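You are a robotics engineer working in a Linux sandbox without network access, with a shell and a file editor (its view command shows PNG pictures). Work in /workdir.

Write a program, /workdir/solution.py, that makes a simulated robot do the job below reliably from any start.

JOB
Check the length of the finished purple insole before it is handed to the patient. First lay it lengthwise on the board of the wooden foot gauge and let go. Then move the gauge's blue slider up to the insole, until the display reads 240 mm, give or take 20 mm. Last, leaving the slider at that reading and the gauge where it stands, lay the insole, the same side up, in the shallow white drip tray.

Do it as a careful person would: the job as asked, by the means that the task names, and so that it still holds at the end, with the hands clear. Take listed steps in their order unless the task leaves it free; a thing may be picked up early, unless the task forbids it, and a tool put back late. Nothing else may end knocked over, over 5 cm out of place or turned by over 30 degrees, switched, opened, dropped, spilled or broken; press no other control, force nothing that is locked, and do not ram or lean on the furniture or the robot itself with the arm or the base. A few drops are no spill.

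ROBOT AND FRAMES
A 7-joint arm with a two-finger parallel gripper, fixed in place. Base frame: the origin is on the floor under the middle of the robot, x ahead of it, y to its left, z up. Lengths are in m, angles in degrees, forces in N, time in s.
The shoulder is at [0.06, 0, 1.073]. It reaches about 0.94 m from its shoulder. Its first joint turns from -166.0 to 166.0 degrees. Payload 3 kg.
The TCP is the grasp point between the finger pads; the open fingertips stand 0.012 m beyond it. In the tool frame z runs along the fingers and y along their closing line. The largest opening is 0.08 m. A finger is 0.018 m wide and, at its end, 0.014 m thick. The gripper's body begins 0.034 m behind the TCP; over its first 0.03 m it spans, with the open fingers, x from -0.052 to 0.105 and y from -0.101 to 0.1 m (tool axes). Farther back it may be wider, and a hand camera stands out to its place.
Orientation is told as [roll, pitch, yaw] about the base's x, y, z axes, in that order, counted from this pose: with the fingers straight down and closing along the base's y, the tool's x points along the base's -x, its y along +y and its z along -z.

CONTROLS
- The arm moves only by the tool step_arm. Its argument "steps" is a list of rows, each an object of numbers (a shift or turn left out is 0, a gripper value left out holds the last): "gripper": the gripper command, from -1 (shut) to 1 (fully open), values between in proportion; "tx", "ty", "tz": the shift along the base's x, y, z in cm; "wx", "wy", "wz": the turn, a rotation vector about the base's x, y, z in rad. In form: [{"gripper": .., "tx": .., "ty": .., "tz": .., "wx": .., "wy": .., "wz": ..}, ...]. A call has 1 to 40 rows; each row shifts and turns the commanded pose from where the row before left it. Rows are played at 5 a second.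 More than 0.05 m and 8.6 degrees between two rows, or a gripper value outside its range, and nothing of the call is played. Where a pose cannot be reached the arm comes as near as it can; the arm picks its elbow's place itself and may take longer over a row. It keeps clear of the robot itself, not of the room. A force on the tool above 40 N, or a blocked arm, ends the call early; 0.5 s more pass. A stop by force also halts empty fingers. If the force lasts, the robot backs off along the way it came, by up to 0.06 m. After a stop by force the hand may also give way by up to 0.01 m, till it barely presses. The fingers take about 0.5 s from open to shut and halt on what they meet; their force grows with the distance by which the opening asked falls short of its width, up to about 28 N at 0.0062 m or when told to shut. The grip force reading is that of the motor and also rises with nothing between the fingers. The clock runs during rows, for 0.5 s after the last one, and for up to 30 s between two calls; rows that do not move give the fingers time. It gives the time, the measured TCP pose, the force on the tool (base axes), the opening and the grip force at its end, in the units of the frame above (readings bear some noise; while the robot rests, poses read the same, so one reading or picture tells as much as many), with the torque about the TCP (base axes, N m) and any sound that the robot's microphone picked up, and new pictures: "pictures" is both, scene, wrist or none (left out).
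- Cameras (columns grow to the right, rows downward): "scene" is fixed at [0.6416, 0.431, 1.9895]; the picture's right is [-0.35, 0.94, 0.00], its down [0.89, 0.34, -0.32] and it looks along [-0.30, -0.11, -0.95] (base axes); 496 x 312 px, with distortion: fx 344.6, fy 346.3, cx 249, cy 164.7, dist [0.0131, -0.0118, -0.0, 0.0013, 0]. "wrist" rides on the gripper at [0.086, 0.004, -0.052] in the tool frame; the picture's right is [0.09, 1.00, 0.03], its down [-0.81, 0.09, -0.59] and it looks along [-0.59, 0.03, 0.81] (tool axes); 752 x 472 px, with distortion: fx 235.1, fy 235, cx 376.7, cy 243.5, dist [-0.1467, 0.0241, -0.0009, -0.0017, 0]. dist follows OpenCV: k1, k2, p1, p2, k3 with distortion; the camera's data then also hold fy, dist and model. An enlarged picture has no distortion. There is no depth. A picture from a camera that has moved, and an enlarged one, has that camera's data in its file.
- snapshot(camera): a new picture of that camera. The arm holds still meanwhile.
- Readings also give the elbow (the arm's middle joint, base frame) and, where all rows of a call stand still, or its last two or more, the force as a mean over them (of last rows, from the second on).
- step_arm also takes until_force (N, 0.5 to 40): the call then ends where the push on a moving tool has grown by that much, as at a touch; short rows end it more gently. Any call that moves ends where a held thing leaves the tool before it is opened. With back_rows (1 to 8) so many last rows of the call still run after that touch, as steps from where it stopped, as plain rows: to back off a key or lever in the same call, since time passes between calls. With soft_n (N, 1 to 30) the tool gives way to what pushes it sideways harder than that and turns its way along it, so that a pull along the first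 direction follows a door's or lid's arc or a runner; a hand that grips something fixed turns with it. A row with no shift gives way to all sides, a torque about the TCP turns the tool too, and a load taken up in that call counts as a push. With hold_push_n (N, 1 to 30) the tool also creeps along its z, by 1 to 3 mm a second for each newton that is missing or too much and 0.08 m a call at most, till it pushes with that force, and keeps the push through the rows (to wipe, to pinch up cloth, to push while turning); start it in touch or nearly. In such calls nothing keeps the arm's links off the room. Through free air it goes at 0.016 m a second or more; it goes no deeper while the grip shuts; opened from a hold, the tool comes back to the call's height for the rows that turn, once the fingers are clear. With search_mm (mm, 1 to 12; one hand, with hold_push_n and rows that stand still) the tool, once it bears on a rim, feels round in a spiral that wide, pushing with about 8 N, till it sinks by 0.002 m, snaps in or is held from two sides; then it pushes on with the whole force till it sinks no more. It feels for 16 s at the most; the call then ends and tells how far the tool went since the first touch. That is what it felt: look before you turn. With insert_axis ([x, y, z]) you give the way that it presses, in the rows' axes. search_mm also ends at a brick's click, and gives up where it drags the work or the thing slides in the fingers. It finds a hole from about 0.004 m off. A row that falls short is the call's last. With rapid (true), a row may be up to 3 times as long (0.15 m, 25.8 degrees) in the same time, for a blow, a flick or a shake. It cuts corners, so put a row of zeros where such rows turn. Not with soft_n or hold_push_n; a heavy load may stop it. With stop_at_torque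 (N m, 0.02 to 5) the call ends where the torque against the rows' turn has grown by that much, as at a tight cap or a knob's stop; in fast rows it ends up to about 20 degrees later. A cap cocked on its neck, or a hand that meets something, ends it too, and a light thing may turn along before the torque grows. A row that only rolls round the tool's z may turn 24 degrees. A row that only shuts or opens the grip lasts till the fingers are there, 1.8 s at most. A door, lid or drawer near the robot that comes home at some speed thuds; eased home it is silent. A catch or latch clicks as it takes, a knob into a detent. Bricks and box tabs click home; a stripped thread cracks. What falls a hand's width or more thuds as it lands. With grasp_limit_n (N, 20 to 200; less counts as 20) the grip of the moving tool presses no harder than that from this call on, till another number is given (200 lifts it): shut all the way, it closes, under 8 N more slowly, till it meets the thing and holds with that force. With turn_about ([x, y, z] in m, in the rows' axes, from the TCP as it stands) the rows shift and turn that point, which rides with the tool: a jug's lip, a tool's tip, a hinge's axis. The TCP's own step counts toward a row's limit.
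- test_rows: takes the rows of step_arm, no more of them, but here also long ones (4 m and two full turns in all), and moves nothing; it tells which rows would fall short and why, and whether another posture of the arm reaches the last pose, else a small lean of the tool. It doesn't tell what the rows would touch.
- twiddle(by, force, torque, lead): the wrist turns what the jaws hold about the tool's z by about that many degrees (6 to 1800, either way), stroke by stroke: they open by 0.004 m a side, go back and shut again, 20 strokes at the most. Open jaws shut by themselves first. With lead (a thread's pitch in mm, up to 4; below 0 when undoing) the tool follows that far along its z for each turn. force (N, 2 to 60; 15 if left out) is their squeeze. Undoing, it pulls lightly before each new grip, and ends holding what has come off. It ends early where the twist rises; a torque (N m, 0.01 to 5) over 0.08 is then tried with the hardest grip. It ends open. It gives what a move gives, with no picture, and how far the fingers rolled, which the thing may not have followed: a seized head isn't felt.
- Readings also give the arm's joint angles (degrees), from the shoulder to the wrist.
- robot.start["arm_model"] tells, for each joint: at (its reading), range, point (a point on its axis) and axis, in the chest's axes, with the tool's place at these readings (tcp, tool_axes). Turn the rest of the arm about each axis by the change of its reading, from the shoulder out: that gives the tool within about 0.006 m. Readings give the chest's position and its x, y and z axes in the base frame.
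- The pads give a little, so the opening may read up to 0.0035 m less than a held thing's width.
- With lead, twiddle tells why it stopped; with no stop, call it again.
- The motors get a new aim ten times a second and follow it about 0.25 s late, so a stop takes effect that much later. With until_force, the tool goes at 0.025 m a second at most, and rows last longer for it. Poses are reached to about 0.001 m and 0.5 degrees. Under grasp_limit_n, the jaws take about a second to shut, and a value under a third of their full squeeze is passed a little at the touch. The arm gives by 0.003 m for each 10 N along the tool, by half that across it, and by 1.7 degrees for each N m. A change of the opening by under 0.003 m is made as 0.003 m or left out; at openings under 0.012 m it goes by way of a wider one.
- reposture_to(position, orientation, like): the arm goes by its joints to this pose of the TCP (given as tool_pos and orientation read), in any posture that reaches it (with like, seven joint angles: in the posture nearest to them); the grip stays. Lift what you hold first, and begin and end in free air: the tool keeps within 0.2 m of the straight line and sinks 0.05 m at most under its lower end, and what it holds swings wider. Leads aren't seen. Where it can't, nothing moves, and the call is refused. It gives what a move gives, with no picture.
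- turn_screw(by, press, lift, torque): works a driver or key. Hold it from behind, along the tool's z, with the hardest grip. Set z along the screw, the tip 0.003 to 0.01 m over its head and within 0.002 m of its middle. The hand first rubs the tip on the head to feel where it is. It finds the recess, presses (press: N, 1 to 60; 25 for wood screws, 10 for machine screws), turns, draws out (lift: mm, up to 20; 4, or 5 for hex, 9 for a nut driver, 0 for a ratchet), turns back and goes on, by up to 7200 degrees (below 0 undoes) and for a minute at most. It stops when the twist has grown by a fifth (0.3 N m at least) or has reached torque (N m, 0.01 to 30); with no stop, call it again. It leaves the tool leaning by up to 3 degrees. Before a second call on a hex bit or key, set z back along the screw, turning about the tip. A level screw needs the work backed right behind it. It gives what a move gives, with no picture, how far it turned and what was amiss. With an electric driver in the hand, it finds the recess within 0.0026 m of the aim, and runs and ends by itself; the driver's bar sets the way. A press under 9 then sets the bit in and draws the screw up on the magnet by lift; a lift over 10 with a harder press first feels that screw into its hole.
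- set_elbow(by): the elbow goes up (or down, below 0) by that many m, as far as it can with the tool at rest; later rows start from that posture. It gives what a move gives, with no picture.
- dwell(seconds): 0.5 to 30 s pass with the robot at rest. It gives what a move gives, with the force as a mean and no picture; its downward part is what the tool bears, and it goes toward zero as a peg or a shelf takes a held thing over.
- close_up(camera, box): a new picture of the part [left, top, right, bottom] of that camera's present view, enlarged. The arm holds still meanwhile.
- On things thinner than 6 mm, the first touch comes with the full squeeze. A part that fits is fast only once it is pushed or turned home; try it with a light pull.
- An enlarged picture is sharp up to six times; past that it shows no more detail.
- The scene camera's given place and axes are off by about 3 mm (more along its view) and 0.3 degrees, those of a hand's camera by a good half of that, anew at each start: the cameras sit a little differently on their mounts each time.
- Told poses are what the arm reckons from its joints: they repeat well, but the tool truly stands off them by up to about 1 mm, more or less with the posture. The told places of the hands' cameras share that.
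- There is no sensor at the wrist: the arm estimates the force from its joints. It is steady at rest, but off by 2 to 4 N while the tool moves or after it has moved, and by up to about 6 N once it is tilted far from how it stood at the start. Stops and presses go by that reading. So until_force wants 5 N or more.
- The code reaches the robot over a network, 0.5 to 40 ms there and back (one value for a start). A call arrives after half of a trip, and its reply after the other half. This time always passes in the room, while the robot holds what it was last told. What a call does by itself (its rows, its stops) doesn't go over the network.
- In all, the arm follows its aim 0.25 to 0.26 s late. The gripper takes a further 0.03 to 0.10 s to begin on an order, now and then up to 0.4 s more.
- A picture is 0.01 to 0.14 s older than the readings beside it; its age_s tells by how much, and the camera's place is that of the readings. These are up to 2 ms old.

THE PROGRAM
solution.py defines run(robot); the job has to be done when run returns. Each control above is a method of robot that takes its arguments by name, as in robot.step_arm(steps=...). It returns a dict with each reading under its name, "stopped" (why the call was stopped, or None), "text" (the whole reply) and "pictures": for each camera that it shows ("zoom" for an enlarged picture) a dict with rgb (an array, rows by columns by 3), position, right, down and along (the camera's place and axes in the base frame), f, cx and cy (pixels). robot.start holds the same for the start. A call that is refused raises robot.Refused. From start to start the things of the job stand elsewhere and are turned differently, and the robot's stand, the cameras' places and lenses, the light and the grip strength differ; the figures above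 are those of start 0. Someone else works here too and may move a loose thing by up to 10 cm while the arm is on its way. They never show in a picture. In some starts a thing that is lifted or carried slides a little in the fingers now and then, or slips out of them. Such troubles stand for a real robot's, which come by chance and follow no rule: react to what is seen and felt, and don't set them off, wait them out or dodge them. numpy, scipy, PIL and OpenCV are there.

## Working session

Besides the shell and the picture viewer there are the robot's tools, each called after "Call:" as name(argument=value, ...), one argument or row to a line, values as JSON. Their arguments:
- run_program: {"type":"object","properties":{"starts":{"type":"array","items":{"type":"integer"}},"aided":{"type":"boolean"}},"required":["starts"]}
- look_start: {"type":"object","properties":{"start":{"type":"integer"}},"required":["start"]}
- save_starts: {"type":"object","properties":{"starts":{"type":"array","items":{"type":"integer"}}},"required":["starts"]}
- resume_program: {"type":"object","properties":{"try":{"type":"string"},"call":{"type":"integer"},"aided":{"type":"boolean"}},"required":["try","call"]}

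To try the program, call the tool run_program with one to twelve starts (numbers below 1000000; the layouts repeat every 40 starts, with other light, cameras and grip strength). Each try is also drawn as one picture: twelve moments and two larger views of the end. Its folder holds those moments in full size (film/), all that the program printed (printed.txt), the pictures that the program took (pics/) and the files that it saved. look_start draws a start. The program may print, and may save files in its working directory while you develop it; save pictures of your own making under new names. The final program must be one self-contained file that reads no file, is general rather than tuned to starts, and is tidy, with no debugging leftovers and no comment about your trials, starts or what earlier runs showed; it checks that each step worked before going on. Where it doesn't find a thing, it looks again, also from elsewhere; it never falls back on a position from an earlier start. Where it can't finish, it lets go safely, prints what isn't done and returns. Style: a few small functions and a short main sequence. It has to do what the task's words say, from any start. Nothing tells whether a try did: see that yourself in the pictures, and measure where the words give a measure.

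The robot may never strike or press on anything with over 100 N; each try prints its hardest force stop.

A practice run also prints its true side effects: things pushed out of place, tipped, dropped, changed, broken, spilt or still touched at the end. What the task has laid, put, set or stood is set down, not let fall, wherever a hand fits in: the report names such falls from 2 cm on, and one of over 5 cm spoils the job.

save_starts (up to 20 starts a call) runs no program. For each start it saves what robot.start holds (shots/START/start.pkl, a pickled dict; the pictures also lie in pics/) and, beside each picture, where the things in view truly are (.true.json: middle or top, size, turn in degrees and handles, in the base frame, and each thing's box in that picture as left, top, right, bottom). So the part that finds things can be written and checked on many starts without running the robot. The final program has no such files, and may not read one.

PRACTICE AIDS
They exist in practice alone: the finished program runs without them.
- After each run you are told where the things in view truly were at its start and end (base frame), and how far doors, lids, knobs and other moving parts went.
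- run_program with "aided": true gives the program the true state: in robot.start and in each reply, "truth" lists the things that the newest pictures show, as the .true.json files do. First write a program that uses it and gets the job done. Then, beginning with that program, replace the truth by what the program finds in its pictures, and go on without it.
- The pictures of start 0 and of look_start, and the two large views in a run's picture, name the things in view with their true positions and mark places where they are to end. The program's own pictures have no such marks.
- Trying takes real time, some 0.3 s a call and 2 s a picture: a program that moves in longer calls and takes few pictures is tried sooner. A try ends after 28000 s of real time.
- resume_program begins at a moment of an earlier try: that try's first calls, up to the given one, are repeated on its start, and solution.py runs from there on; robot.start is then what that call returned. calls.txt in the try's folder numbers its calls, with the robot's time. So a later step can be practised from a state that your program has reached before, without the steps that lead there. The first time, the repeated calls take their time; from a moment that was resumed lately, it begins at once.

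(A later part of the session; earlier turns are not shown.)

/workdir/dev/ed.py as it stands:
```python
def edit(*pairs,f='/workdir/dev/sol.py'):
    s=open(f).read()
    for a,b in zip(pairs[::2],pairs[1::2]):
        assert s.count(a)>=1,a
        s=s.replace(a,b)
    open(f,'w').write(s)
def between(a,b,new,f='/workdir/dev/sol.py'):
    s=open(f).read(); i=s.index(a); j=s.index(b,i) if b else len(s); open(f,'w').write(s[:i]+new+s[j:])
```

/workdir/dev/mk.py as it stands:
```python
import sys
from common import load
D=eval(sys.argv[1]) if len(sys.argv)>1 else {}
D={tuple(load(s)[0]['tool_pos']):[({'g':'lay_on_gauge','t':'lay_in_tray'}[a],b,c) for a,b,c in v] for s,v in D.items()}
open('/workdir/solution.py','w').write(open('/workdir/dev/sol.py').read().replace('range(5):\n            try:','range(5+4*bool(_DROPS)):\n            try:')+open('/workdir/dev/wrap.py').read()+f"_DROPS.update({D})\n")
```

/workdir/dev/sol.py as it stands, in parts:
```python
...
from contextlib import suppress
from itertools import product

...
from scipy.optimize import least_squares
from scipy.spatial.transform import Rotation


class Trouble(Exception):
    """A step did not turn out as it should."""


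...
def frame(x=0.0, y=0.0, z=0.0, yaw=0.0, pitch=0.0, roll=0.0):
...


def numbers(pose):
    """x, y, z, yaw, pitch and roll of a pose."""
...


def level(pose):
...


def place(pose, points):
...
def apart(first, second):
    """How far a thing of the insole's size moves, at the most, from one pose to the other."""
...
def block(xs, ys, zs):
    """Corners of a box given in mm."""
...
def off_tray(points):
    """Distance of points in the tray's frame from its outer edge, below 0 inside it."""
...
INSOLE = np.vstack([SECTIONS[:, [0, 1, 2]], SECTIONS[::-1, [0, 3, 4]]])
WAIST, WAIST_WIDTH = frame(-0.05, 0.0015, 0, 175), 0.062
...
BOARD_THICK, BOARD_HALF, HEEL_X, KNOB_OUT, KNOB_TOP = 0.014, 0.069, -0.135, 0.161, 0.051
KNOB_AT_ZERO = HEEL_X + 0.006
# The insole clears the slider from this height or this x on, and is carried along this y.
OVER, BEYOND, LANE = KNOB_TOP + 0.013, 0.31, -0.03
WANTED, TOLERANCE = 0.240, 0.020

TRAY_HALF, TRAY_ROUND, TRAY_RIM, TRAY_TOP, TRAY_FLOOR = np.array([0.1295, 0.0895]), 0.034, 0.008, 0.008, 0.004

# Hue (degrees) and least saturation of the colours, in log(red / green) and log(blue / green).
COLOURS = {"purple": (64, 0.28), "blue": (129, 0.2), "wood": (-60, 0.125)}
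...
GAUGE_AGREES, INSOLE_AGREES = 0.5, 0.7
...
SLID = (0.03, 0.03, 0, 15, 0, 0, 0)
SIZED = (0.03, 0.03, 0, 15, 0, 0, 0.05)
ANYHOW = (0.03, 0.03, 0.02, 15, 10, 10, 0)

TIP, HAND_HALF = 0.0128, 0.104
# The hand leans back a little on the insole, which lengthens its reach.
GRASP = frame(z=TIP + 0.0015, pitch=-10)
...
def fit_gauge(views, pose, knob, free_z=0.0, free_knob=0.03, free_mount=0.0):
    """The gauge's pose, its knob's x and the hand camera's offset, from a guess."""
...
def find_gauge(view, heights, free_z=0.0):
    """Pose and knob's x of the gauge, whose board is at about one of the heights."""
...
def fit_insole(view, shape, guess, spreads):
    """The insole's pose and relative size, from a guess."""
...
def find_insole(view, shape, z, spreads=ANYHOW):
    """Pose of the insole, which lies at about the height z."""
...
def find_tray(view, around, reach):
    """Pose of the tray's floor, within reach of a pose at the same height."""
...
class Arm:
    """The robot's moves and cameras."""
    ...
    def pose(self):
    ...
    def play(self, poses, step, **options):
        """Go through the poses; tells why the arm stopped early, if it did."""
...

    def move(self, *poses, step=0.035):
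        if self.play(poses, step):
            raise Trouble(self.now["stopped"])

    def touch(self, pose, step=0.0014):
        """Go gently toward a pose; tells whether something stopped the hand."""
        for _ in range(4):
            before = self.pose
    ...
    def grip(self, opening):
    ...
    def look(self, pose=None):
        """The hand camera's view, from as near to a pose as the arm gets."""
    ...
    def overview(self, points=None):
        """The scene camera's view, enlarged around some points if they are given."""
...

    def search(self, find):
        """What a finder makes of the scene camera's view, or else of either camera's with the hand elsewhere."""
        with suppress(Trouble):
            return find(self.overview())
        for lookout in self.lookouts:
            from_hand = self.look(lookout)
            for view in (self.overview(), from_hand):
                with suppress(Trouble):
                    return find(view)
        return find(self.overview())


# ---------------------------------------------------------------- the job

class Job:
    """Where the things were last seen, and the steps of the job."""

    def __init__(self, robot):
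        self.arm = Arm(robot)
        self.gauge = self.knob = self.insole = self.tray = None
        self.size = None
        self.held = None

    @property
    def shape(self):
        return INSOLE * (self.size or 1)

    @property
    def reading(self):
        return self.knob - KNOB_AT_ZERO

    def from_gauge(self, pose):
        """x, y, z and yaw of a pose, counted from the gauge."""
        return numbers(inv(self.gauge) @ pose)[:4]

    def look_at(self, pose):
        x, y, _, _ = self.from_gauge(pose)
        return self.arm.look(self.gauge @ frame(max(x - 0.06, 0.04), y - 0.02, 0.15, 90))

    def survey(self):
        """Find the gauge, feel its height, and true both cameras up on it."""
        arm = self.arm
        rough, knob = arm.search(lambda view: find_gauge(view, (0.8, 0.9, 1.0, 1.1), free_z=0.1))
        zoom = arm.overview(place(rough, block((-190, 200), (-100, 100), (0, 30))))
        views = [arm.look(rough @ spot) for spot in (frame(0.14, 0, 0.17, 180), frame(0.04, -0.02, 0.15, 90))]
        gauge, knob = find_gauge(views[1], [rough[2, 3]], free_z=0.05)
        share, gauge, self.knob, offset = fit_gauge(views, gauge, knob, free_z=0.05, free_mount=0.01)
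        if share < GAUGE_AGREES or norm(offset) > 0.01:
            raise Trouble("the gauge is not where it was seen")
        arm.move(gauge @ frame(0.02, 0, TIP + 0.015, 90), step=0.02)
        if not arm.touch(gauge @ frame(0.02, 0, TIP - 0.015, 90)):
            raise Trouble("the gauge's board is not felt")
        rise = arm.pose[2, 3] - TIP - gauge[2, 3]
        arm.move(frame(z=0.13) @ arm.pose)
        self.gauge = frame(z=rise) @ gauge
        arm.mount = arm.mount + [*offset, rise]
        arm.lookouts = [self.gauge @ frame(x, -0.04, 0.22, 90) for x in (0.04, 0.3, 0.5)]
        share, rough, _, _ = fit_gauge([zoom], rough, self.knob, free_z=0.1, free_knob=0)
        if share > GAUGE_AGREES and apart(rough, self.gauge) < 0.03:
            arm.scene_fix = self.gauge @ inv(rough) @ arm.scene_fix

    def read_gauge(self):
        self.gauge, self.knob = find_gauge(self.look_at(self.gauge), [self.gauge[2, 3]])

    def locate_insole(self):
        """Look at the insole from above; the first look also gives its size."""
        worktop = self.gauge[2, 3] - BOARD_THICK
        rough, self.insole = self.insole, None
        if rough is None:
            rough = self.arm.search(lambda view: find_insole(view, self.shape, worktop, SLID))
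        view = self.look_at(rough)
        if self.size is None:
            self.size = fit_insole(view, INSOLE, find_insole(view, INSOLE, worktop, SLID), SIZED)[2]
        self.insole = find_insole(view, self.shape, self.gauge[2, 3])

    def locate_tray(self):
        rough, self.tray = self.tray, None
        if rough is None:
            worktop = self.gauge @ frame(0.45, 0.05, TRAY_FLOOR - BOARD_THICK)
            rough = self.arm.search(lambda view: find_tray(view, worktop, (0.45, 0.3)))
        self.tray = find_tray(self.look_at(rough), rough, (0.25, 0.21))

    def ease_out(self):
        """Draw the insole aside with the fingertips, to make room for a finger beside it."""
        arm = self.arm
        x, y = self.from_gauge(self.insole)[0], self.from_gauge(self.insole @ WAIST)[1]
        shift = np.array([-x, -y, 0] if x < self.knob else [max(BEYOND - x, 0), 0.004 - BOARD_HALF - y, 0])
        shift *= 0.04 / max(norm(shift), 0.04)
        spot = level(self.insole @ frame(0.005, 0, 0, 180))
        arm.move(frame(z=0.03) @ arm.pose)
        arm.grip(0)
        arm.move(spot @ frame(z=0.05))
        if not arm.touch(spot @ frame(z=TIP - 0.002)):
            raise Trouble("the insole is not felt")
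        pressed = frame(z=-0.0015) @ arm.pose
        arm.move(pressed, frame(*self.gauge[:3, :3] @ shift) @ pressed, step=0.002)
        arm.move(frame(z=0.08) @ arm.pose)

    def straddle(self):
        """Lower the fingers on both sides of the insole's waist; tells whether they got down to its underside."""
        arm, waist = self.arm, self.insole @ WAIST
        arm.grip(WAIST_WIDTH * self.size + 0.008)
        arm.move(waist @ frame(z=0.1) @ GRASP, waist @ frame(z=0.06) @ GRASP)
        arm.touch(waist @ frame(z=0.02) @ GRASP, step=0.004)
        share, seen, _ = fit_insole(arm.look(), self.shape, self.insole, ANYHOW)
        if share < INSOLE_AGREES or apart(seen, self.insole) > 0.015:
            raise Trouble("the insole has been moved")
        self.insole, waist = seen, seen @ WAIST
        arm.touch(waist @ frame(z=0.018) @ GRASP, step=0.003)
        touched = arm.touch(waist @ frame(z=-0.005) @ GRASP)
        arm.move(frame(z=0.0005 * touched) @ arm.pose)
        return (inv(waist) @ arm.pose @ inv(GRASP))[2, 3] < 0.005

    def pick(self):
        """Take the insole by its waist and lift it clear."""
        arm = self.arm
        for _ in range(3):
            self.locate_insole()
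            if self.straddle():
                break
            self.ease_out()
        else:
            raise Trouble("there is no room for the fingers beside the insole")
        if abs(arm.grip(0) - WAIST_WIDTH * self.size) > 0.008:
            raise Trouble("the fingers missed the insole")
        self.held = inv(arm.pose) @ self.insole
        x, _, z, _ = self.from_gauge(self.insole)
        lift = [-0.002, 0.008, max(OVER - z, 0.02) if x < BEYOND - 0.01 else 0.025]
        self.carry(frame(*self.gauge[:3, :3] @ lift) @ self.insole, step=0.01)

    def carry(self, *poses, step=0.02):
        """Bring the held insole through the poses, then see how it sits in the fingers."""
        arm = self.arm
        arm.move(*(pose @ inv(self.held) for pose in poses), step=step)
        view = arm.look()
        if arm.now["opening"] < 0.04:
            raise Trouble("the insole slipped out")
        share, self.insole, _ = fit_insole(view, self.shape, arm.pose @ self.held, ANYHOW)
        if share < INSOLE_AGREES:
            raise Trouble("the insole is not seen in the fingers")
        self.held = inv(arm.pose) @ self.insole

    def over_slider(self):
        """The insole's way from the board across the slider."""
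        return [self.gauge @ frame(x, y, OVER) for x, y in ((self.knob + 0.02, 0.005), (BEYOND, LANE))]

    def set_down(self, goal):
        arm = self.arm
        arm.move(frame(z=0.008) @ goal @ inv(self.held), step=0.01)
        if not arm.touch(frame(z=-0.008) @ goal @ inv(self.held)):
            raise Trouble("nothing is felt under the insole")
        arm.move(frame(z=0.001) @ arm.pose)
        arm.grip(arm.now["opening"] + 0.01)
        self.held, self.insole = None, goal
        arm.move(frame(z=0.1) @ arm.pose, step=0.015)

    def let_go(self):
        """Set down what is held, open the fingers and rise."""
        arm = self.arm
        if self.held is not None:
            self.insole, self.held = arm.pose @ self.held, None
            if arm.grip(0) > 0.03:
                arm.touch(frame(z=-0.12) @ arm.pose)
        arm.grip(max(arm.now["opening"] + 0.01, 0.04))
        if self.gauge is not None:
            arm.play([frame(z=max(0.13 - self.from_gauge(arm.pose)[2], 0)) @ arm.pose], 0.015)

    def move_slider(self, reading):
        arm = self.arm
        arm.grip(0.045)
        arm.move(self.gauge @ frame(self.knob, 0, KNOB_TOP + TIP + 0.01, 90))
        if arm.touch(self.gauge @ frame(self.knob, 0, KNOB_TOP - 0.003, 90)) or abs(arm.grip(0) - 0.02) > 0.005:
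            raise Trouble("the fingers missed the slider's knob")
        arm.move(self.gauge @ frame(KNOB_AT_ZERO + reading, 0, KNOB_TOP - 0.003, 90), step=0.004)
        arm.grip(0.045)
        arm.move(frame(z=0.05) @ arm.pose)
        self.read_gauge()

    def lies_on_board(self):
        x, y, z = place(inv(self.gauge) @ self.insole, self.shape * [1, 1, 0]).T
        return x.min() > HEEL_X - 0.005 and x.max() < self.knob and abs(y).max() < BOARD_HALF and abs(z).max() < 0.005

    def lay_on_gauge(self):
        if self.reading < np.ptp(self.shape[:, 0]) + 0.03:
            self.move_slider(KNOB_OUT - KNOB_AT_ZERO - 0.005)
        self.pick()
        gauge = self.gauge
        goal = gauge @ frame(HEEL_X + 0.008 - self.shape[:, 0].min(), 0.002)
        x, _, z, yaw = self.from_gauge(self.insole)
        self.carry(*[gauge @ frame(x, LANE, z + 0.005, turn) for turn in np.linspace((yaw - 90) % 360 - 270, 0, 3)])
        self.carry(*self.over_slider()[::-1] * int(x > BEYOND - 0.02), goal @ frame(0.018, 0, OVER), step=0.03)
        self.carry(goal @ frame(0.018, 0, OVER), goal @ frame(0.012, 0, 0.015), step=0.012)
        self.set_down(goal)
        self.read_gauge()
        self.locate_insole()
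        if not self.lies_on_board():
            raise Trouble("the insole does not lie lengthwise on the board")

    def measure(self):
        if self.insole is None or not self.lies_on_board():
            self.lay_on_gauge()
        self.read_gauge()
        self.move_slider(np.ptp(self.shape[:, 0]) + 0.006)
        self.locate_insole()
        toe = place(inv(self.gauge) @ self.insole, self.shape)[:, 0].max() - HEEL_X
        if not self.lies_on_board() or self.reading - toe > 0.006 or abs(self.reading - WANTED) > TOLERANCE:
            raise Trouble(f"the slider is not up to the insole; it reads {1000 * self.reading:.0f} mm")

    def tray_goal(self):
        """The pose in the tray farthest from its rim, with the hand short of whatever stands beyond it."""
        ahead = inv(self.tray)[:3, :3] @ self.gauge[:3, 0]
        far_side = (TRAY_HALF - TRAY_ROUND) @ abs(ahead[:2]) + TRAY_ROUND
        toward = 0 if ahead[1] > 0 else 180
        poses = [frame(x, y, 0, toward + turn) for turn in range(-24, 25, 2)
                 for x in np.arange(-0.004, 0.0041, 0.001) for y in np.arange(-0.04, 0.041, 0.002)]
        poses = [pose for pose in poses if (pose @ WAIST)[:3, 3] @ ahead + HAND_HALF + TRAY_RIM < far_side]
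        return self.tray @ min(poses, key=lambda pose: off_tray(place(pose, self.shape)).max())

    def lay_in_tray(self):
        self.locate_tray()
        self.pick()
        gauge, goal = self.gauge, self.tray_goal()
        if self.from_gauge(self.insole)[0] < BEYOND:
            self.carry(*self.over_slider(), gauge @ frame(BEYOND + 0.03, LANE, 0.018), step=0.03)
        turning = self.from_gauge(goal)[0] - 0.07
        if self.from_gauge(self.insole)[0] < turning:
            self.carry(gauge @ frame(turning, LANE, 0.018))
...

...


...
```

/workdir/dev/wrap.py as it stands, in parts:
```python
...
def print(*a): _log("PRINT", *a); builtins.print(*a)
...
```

```bash
cd /workdir/dev && cp sol.py sol_v11.py && cat > e20.py <<'EOF'
from ed import *
edit("from itertools import product","from itertools import chain, product",
"TIP, HAND_HALF = 0.0128, 0.104\n","# The fingertips below the TCP, the hand's half width, and the lower edge of its back.\nTIP, HAND_HALF, HAND_BACK = 0.0128, 0.104, (0.052, 0, 0.034)\n",
"WANTED, TOLERANCE = 0.240, 0.020\n","WANTED, TOLERANCE = 0.240, 0.020\n",
'''    def move(self, *poses, step=0.035):
        if self.play(poses, step):
            raise Trouble(self.now["stopped"])
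''','''    def move(self, *poses, step=0.035):
        if self.play(poses, step):
            raise Trouble(self.now["stopped"])

    def rise(self, by, step=0.035):
        self.play([frame(z=by) @ self.pose], step)
''')
between("    def search(self, find):","# ---------------------------------------------------------------- the job",'''    def look_around(self):
        """The scene camera's view, then both cameras' views with the hand at one lookout after another."""
        yield self.overview()
        for lookout in self.lookouts:
            from_hand = self.look(lookout)
            yield from (self.overview(), from_hand)

    def search(self, find, *views):
        """What a finder makes of the given views, or else of a look around."""
        for view in chain(views, self.look_around()):
            with suppress(Trouble):
                return find(view)
        return find(self.overview())


''')
between("class Job:","",'''class Job:
    """Where the things were last seen, and the steps of the job."""

    def __init__(self, robot):
        self.arm = Arm(robot)
        self.gauge = self.knob = self.insole = self.tray = None
        self.size = self.measured = None
        self.held = None

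    @property
    def shape(self):
        return INSOLE * (self.size or 1)

    @property
    def reading(self):
        return self.knob - KNOB_AT_ZERO

    def from_gauge(self, pose):
        """x, y, z and yaw of a pose, counted from the gauge."""
        return numbers(inv(self.gauge) @ pose)[:4]

    def look_at(self, pose):
        x, y, _, _ = self.from_gauge(pose)
        return self.arm.look(self.gauge @ frame(max(x - 0.06, 0.04), y - 0.02, 0.15, 90))

    def survey(self):
        """Find the gauge, feel its height, and true both cameras up on it."""
        arm = self.arm
        rough, knob = arm.search(lambda view: find_gauge(view, (0.8, 0.9, 1.0, 1.1), free_z=0.1))
        zoom = arm.overview(place(rough, block((-190, 200), (-100, 100), (0, 30))))
        views = [arm.look(rough @ spot) for spot in (frame(0.14, 0, 0.17, 180), frame(0.04, -0.02, 0.15, 90))]
        gauge, knob = find_gauge(views[1], [rough[2, 3]], free_z=0.05)
        share, gauge, self.knob, offset = fit_gauge(views, gauge, knob, free_z=0.05, free_mount=0.01)
        if share < GAUGE_AGREES or norm(offset) > 0.01:
            raise Trouble("the gauge is not where it was seen")
        arm.move(gauge @ frame(0.02, 0, TIP + 0.015, 90), step=0.02)
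        if not arm.touch(gauge @ frame(0.02, 0, TIP - 0.015, 90)):
            raise Trouble("the gauge's board is not felt")
        higher = arm.pose[2, 3] - TIP - gauge[2, 3]
        arm.rise(0.13)
        self.gauge = frame(z=higher) @ gauge
        arm.mount = arm.mount + [*offset, higher]
        arm.lookouts = [self.gauge @ frame(x, -0.04, 0.22, 90) for x in (0.04, 0.3, 0.5)]
        share, rough, _, _ = fit_gauge([zoom], rough, self.knob, free_z=0.1, free_knob=0)
        if share > GAUGE_AGREES and apart(rough, self.gauge) < 0.03:
            arm.scene_fix = self.gauge @ inv(rough) @ arm.scene_fix

    def read_gauge(self):
        height = self.gauge[2, 3]
        self.gauge, self.knob = self.arm.search(lambda view: find_gauge(view, [height]), self.look_at(self.gauge))

    def locate_insole(self):
        """Look at the insole from above; the first look also gives its size."""
        worktop = self.gauge[2, 3] - BOARD_THICK
        rough, self.insole = self.insole, None
        if rough is None:
            rough = self.arm.search(lambda view: find_insole(view, self.shape, worktop, SLID))
        view = self.look_at(rough)
        if self.size is None:
            self.size = fit_insole(view, INSOLE, find_insole(view, INSOLE, worktop, SLID), SIZED)[2]
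        self.insole = find_insole(view, self.shape, self.gauge[2, 3])

    def locate_tray(self):
        rough, self.tray = self.tray, None
        if rough is None:
            worktop = self.gauge @ frame(0.45, 0.05, TRAY_FLOOR - BOARD_THICK)
            rough = self.arm.search(lambda view: find_tray(view, worktop, (0.45, 0.3)))
        self.tray = find_tray(self.look_at(rough), rough, (0.25, 0.21))

    def follow(self, pose, find):
        """A thing's pose as last seen, or its new one if the scene camera shows that it has been moved."""
        with suppress(Trouble):
            seen = find(self.arm.overview())
            if apart(seen, pose) > 0.012:
                return seen
        return pose

    def ease_out(self):
        """Draw the insole aside with the fingertips, to make room for a finger beside it."""
        arm = self.arm
        x, y = self.from_gauge(self.insole)[0], self.from_gauge(self.insole @ WAIST)[1]
        shift = np.array([-x, -y, 0] if x < self.knob else [max(BEYOND - x, 0), 0.004 - BOARD_HALF - y, 0])
        shift *= 0.04 / max(norm(shift), 0.04)
        spot = level(self.insole @ frame(0.005, 0, 0, 180))
        arm.rise(0.03)
        arm.grip(0)
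        arm.move(spot @ frame(z=0.05))
        if not arm.touch(spot @ frame(z=TIP - 0.002)):
            raise Trouble("the insole is not felt")
        pressed = frame(z=-0.0015) @ arm.pose
        arm.move(pressed, frame(*self.gauge[:3, :3] @ shift) @ pressed, step=0.002)
        arm.rise(0.08)

    def straddle(self):
        """Lower the fingers on both sides of the insole's waist; tells how far above its underside they stop."""
        arm, waist = self.arm, self.insole @ WAIST
        if self.from_gauge(waist)[2] < -BOARD_THICK - 0.01 or waist[2, 2] < np.cos(np.radians(22)):
            raise Trouble("the insole lies where the hand does not fit")
        arm.grip(WAIST_WIDTH * self.size + 0.008)
        arm.move(waist @ frame(z=0.1) @ GRASP, waist @ frame(z=0.06) @ GRASP)
        arm.touch(waist @ frame(z=0.02) @ GRASP, step=0.004)
        share, seen, _ = fit_insole(arm.look(), self.shape, self.insole, ANYHOW)
        if share < INSOLE_AGREES or apart(seen, self.insole) > 0.015:
            raise Trouble("the insole has been moved")
        self.insole, waist = seen, seen @ WAIST
        arm.touch(waist @ frame(z=0.018) @ GRASP, step=0.003)
        if arm.touch(waist @ frame(z=-0.005) @ GRASP):
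            arm.rise(0.0005)
        return (inv(waist) @ arm.pose @ inv(GRASP))[2, 3]

    def pick(self):
        """Take the insole by its waist and lift it clear."""
        arm = self.arm
        for allowed in (0.0025, 0.0025, 0.005):
            self.locate_insole()
            if self.straddle() < allowed:
                break
            self.ease_out()
        else:
            raise Trouble("there is no room for the fingers beside the insole")
        if abs(arm.grip(0) - WAIST_WIDTH * self.size) > 0.008:
            raise Trouble("the fingers missed the insole")
        self.held = inv(arm.pose) @ self.insole
        x, _, z, _ = self.from_gauge(self.insole)
        lift = [-0.002, 0.008, max(OVER - z, 0.02) if x < BEYOND - 0.01 else 0.025]
        self.carry(frame(*self.gauge[:3, :3] @ lift) @ self.insole, step=0.01)

    def carry(self, *poses, step=0.02):
        """Bring the held insole through the poses, then see how it sits in the fingers."""
        arm = self.arm
        arm.move(*(pose @ inv(self.held) for pose in poses), step=step)
        view = arm.look()
        if arm.now["opening"] < 0.04:
            raise Trouble("the insole slipped out")
        share, self.insole, _ = fit_insole(view, self.shape, arm.pose @ self.held, ANYHOW)
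        if share < INSOLE_AGREES or apart(self.insole, arm.pose @ inv(WAIST @ GRASP)) > 0.07:
            raise Trouble("the insole does not sit well in the fingers")
        self.held = inv(arm.pose) @ self.insole

    def over_slider(self):
        """The insole's way from the board across the slider."""
        return [self.gauge @ frame(x, y, OVER) for x, y in ((self.knob + 0.02, 0.005), (BEYOND, LANE))]

    def set_down(self, goal):
        """Lower the held insole onto a place until that is felt, and let go."""
        arm = self.arm
        arm.move(frame(z=0.008) @ goal @ inv(self.held), step=0.01)
        if not arm.touch(frame(z=-0.008) @ goal @ inv(self.held)):
            raise Trouble("nothing is felt under the insole")
        arm.rise(0.001)
        arm.grip(arm.now["opening"] + 0.01)
        self.held, self.insole = None, goal
        arm.rise(0.1, step=0.015)

    def let_go(self):
        """Set down what is held, open the fingers and rise."""
        arm = self.arm
        if self.held is not None:
            self.insole, self.held = arm.pose @ self.held, None
            if arm.grip(0) > 0.03:
                arm.touch(frame(z=-0.12) @ arm.pose)
        arm.grip(max(arm.now["opening"] + 0.01, 0.04))
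        if self.gauge is not None:
            arm.rise(max(0.13 - self.from_gauge(arm.pose)[2], 0), step=0.015)

    def move_slider(self, reading):
        """Take the slider by its knob, bring it to a reading and look where it stands."""
        arm = self.arm
        arm.grip(0.045)
        arm.move(self.gauge @ frame(self.knob, 0, KNOB_TOP + TIP + 0.01, 90))
        if arm.touch(self.gauge @ frame(self.knob, 0, KNOB_TOP - 0.003, 90)) or abs(arm.grip(0) - 0.02) > 0.005:
            raise Trouble("the fingers missed the slider's knob")
        arm.move(self.gauge @ frame(KNOB_AT_ZERO + reading, 0, KNOB_TOP - 0.003, 90), step=0.004)
        arm.grip(0.045)
        arm.rise(0.05)
        self.read_gauge()

    def lies_on_board(self):
        """Look whether the insole lies flat between the heel block and the slider."""
        self.locate_insole()
        x, y, z = place(inv(self.gauge) @ self.insole, self.shape * [1, 1, 0]).T
        return x.min() > HEEL_X - 0.005 and x.max() < self.knob and abs(y).max() < BOARD_HALF and abs(z).max() < 0.005

    def tray_goal(self):
        """The pose in the tray farthest from its rim, with the hand short of whatever stands beyond it."""
        ahead = inv(self.tray)[:3, :3] @ self.gauge[:3, 0]
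        far_side = (TRAY_HALF - TRAY_ROUND) @ abs(ahead[:2]) + TRAY_ROUND
        toward = 0 if ahead[1] > 0 else 180
        poses = [frame(x, y, 0, toward + turn) for turn in range(-24, 25, 2)
                 for x in np.arange(-0.004, 0.0041, 0.001) for y in np.arange(-0.04, 0.041, 0.002)]
        poses = [pose for pose in poses if (pose @ WAIST)[:3, 3] @ ahead + HAND_HALF + TRAY_RIM < far_side]
        return self.tray @ min(poses, key=lambda pose: off_tray(place(pose, self.shape)).max())

    def lay_on_gauge(self):
        """Lay the insole lengthwise on the board, its heel toward the heel block."""
        self.read_gauge()
        if self.reading < np.ptp(self.shape[:, 0]) + 0.03:
            self.move_slider(KNOB_OUT - KNOB_AT_ZERO - 0.005)
        self.pick()
        gauge = self.gauge = self.follow(self.gauge, lambda view: find_gauge(view, [self.gauge[2, 3]])[0])
        goal = gauge @ frame(HEEL_X + 0.008 - self.shape[:, 0].min(), 0.002)
        above = goal @ frame(0.018, 0, OVER)
        x, _, z, yaw = self.from_gauge(self.insole)
        self.carry(*[gauge @ frame(x, LANE, z + 0.005, turn) for turn in np.linspace((yaw - 90) % 360 - 270, 0, 3)])
        way = reversed(self.over_slider()) if x > BEYOND - 0.02 else []
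        self.carry(*way, above, step=0.03)
        self.carry(above, goal @ frame(0.012, 0, 0.015), step=0.012)
        hand_back = place(inv(gauge) @ goal @ inv(self.held), HAND_BACK)[0]
        self.set_down(goal @ frame(max(HEEL_X + 0.01 - hand_back, 0)))
        self.read_gauge()
        if not self.lies_on_board():
            raise Trouble("the insole does not lie lengthwise on the board")

    def measure(self):
        """Bring the slider up to the insole's toe."""
        self.read_gauge()
        if not self.lies_on_board():
            self.lay_on_gauge()
        self.move_slider(np.ptp(self.shape[:, 0]) + 0.006)
        if not self.lies_on_board():
            raise Trouble("the insole has left its place on the board")
        toe = place(inv(self.gauge) @ self.insole, self.shape)[:, 0].max() - HEEL_X
        if self.reading - toe > 0.006 or abs(self.reading - WANTED) > TOLERANCE:
            raise Trouble(f"the slider stands at {1000 * self.reading:.0f} mm, the toe at {1000 * toe:.0f} mm")
        self.measured = self.reading

    def lay_in_tray(self):
        """Carry the insole across the slider and lay it within the tray's rim."""
        self.locate_tray()
        self.pick()
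        self.tray = self.follow(self.tray, lambda view: find_tray(view, self.tray, (0.25, 0.21)))
        gauge, goal = self.gauge, self.tray_goal()
        if self.from_gauge(self.insole)[0] < BEYOND:
            self.carry(*self.over_slider(), gauge @ frame(BEYOND + 0.03, LANE, 0.018), step=0.03)
        turning = self.from_gauge(goal)[0] - 0.07
        if self.from_gauge(self.insole)[0] < turning:
            self.carry(gauge @ frame(turning, LANE, 0.018))
        self.carry(goal @ frame(z=0.025))
        self.set_down(goal)
        self.locate_tray()
        self.locate_insole()
        if off_tray(place(inv(self.tray) @ self.insole, self.shape)).max() > -TRAY_RIM / 2:
            raise Trouble("the insole does not lie within the tray")

    def keep_reading(self):
        """See that the slider still stands at the reading, and put it back if it was pushed."""
        self.read_gauge()
        if abs(self.reading - self.measured) > 0.006:
            self.move_slider(self.measured)
        if abs(self.reading - self.measured) > 0.006:
            raise Trouble("the slider does not stand at the reading")

    def attempt(self, step):
        """Try a step until it has worked; tells whether it has."""
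        mishaps = (Trouble, self.arm.robot.Refused)
        for _ in range(ATTEMPTS):
            try:
                step()
                return True
            except mishaps as trouble:
                print(f"Trouble: {trouble}")
                with suppress(*mishaps):
                    self.let_go()
        return False


def run(robot):
    job = Job(robot)
    steps = [(job.survey, "finding the gauge"),
             (job.lay_on_gauge, "laying the insole on the gauge"),
             (job.measure, "moving the slider up to the insole"),
             (job.lay_in_tray, "laying the insole in the tray"),
             (job.keep_reading, "leaving the slider at its reading")]
    for done, (step, _) in enumerate(steps):
        if not job.attempt(step):
            print("Not done:", ", ".join(words for _, words in steps[done:]))
            return
    print(f"Done: the gauge reads {1000 * job.reading:.0f} mm and the insole lies in the tray.")
''')
edit('''    def rise(self, by, step=0.035):
        self.play([frame(z=by) @ self.pose], step)
''','''    def rise(self, by, step=0.035):
        """Go straight up, also past a stop by what the hand was touching."""
        goal = frame(z=by) @ self.pose
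        if self.play([goal], step):
            self.move(goal, step=step)
''','''class Trouble(Exception):''','''WANTED, TOLERANCE = 0.240, 0.020
ATTEMPTS = 8


class Trouble(Exception):''',"OVER, BEYOND, LANE = KNOB_TOP + 0.013, 0.31, -0.03\nWANTED, TOLERANCE = 0.240, 0.020\n","OVER, BEYOND, LANE = KNOB_TOP + 0.013, 0.31, -0.03\n","Rotation\n\n\nWANTED","Rotation\n\nWANTED")
EOF
python e20.py && python mk.py && python -m pyflakes sol.py; python -c "import sol" ; wc -l sol.py; head -24 sol.py
```

```text
668 sol.py
"""Lay the insole on the foot gauge, bring the slider up to it, then lay it in the drip tray.

Poses are 4 x 4 matrices. The gauge's x runs from its heel block to its slider, the insole's from heel
to toe, and the hand's away from its camera; z is up in all of them.
"""
from contextlib import suppress
from itertools import chain, product

import cv2
import numpy as np
from numpy.linalg import inv, norm
from scipy.optimize import least_squares
from scipy.spatial.transform import Rotation

WANTED, TOLERANCE = 0.240, 0.020
ATTEMPTS = 8


class Trouble(Exception):
    """A step did not turn out as it should."""


# ---------------------------------------------------------------- geometry
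python3.13: No module named pyflakes
```

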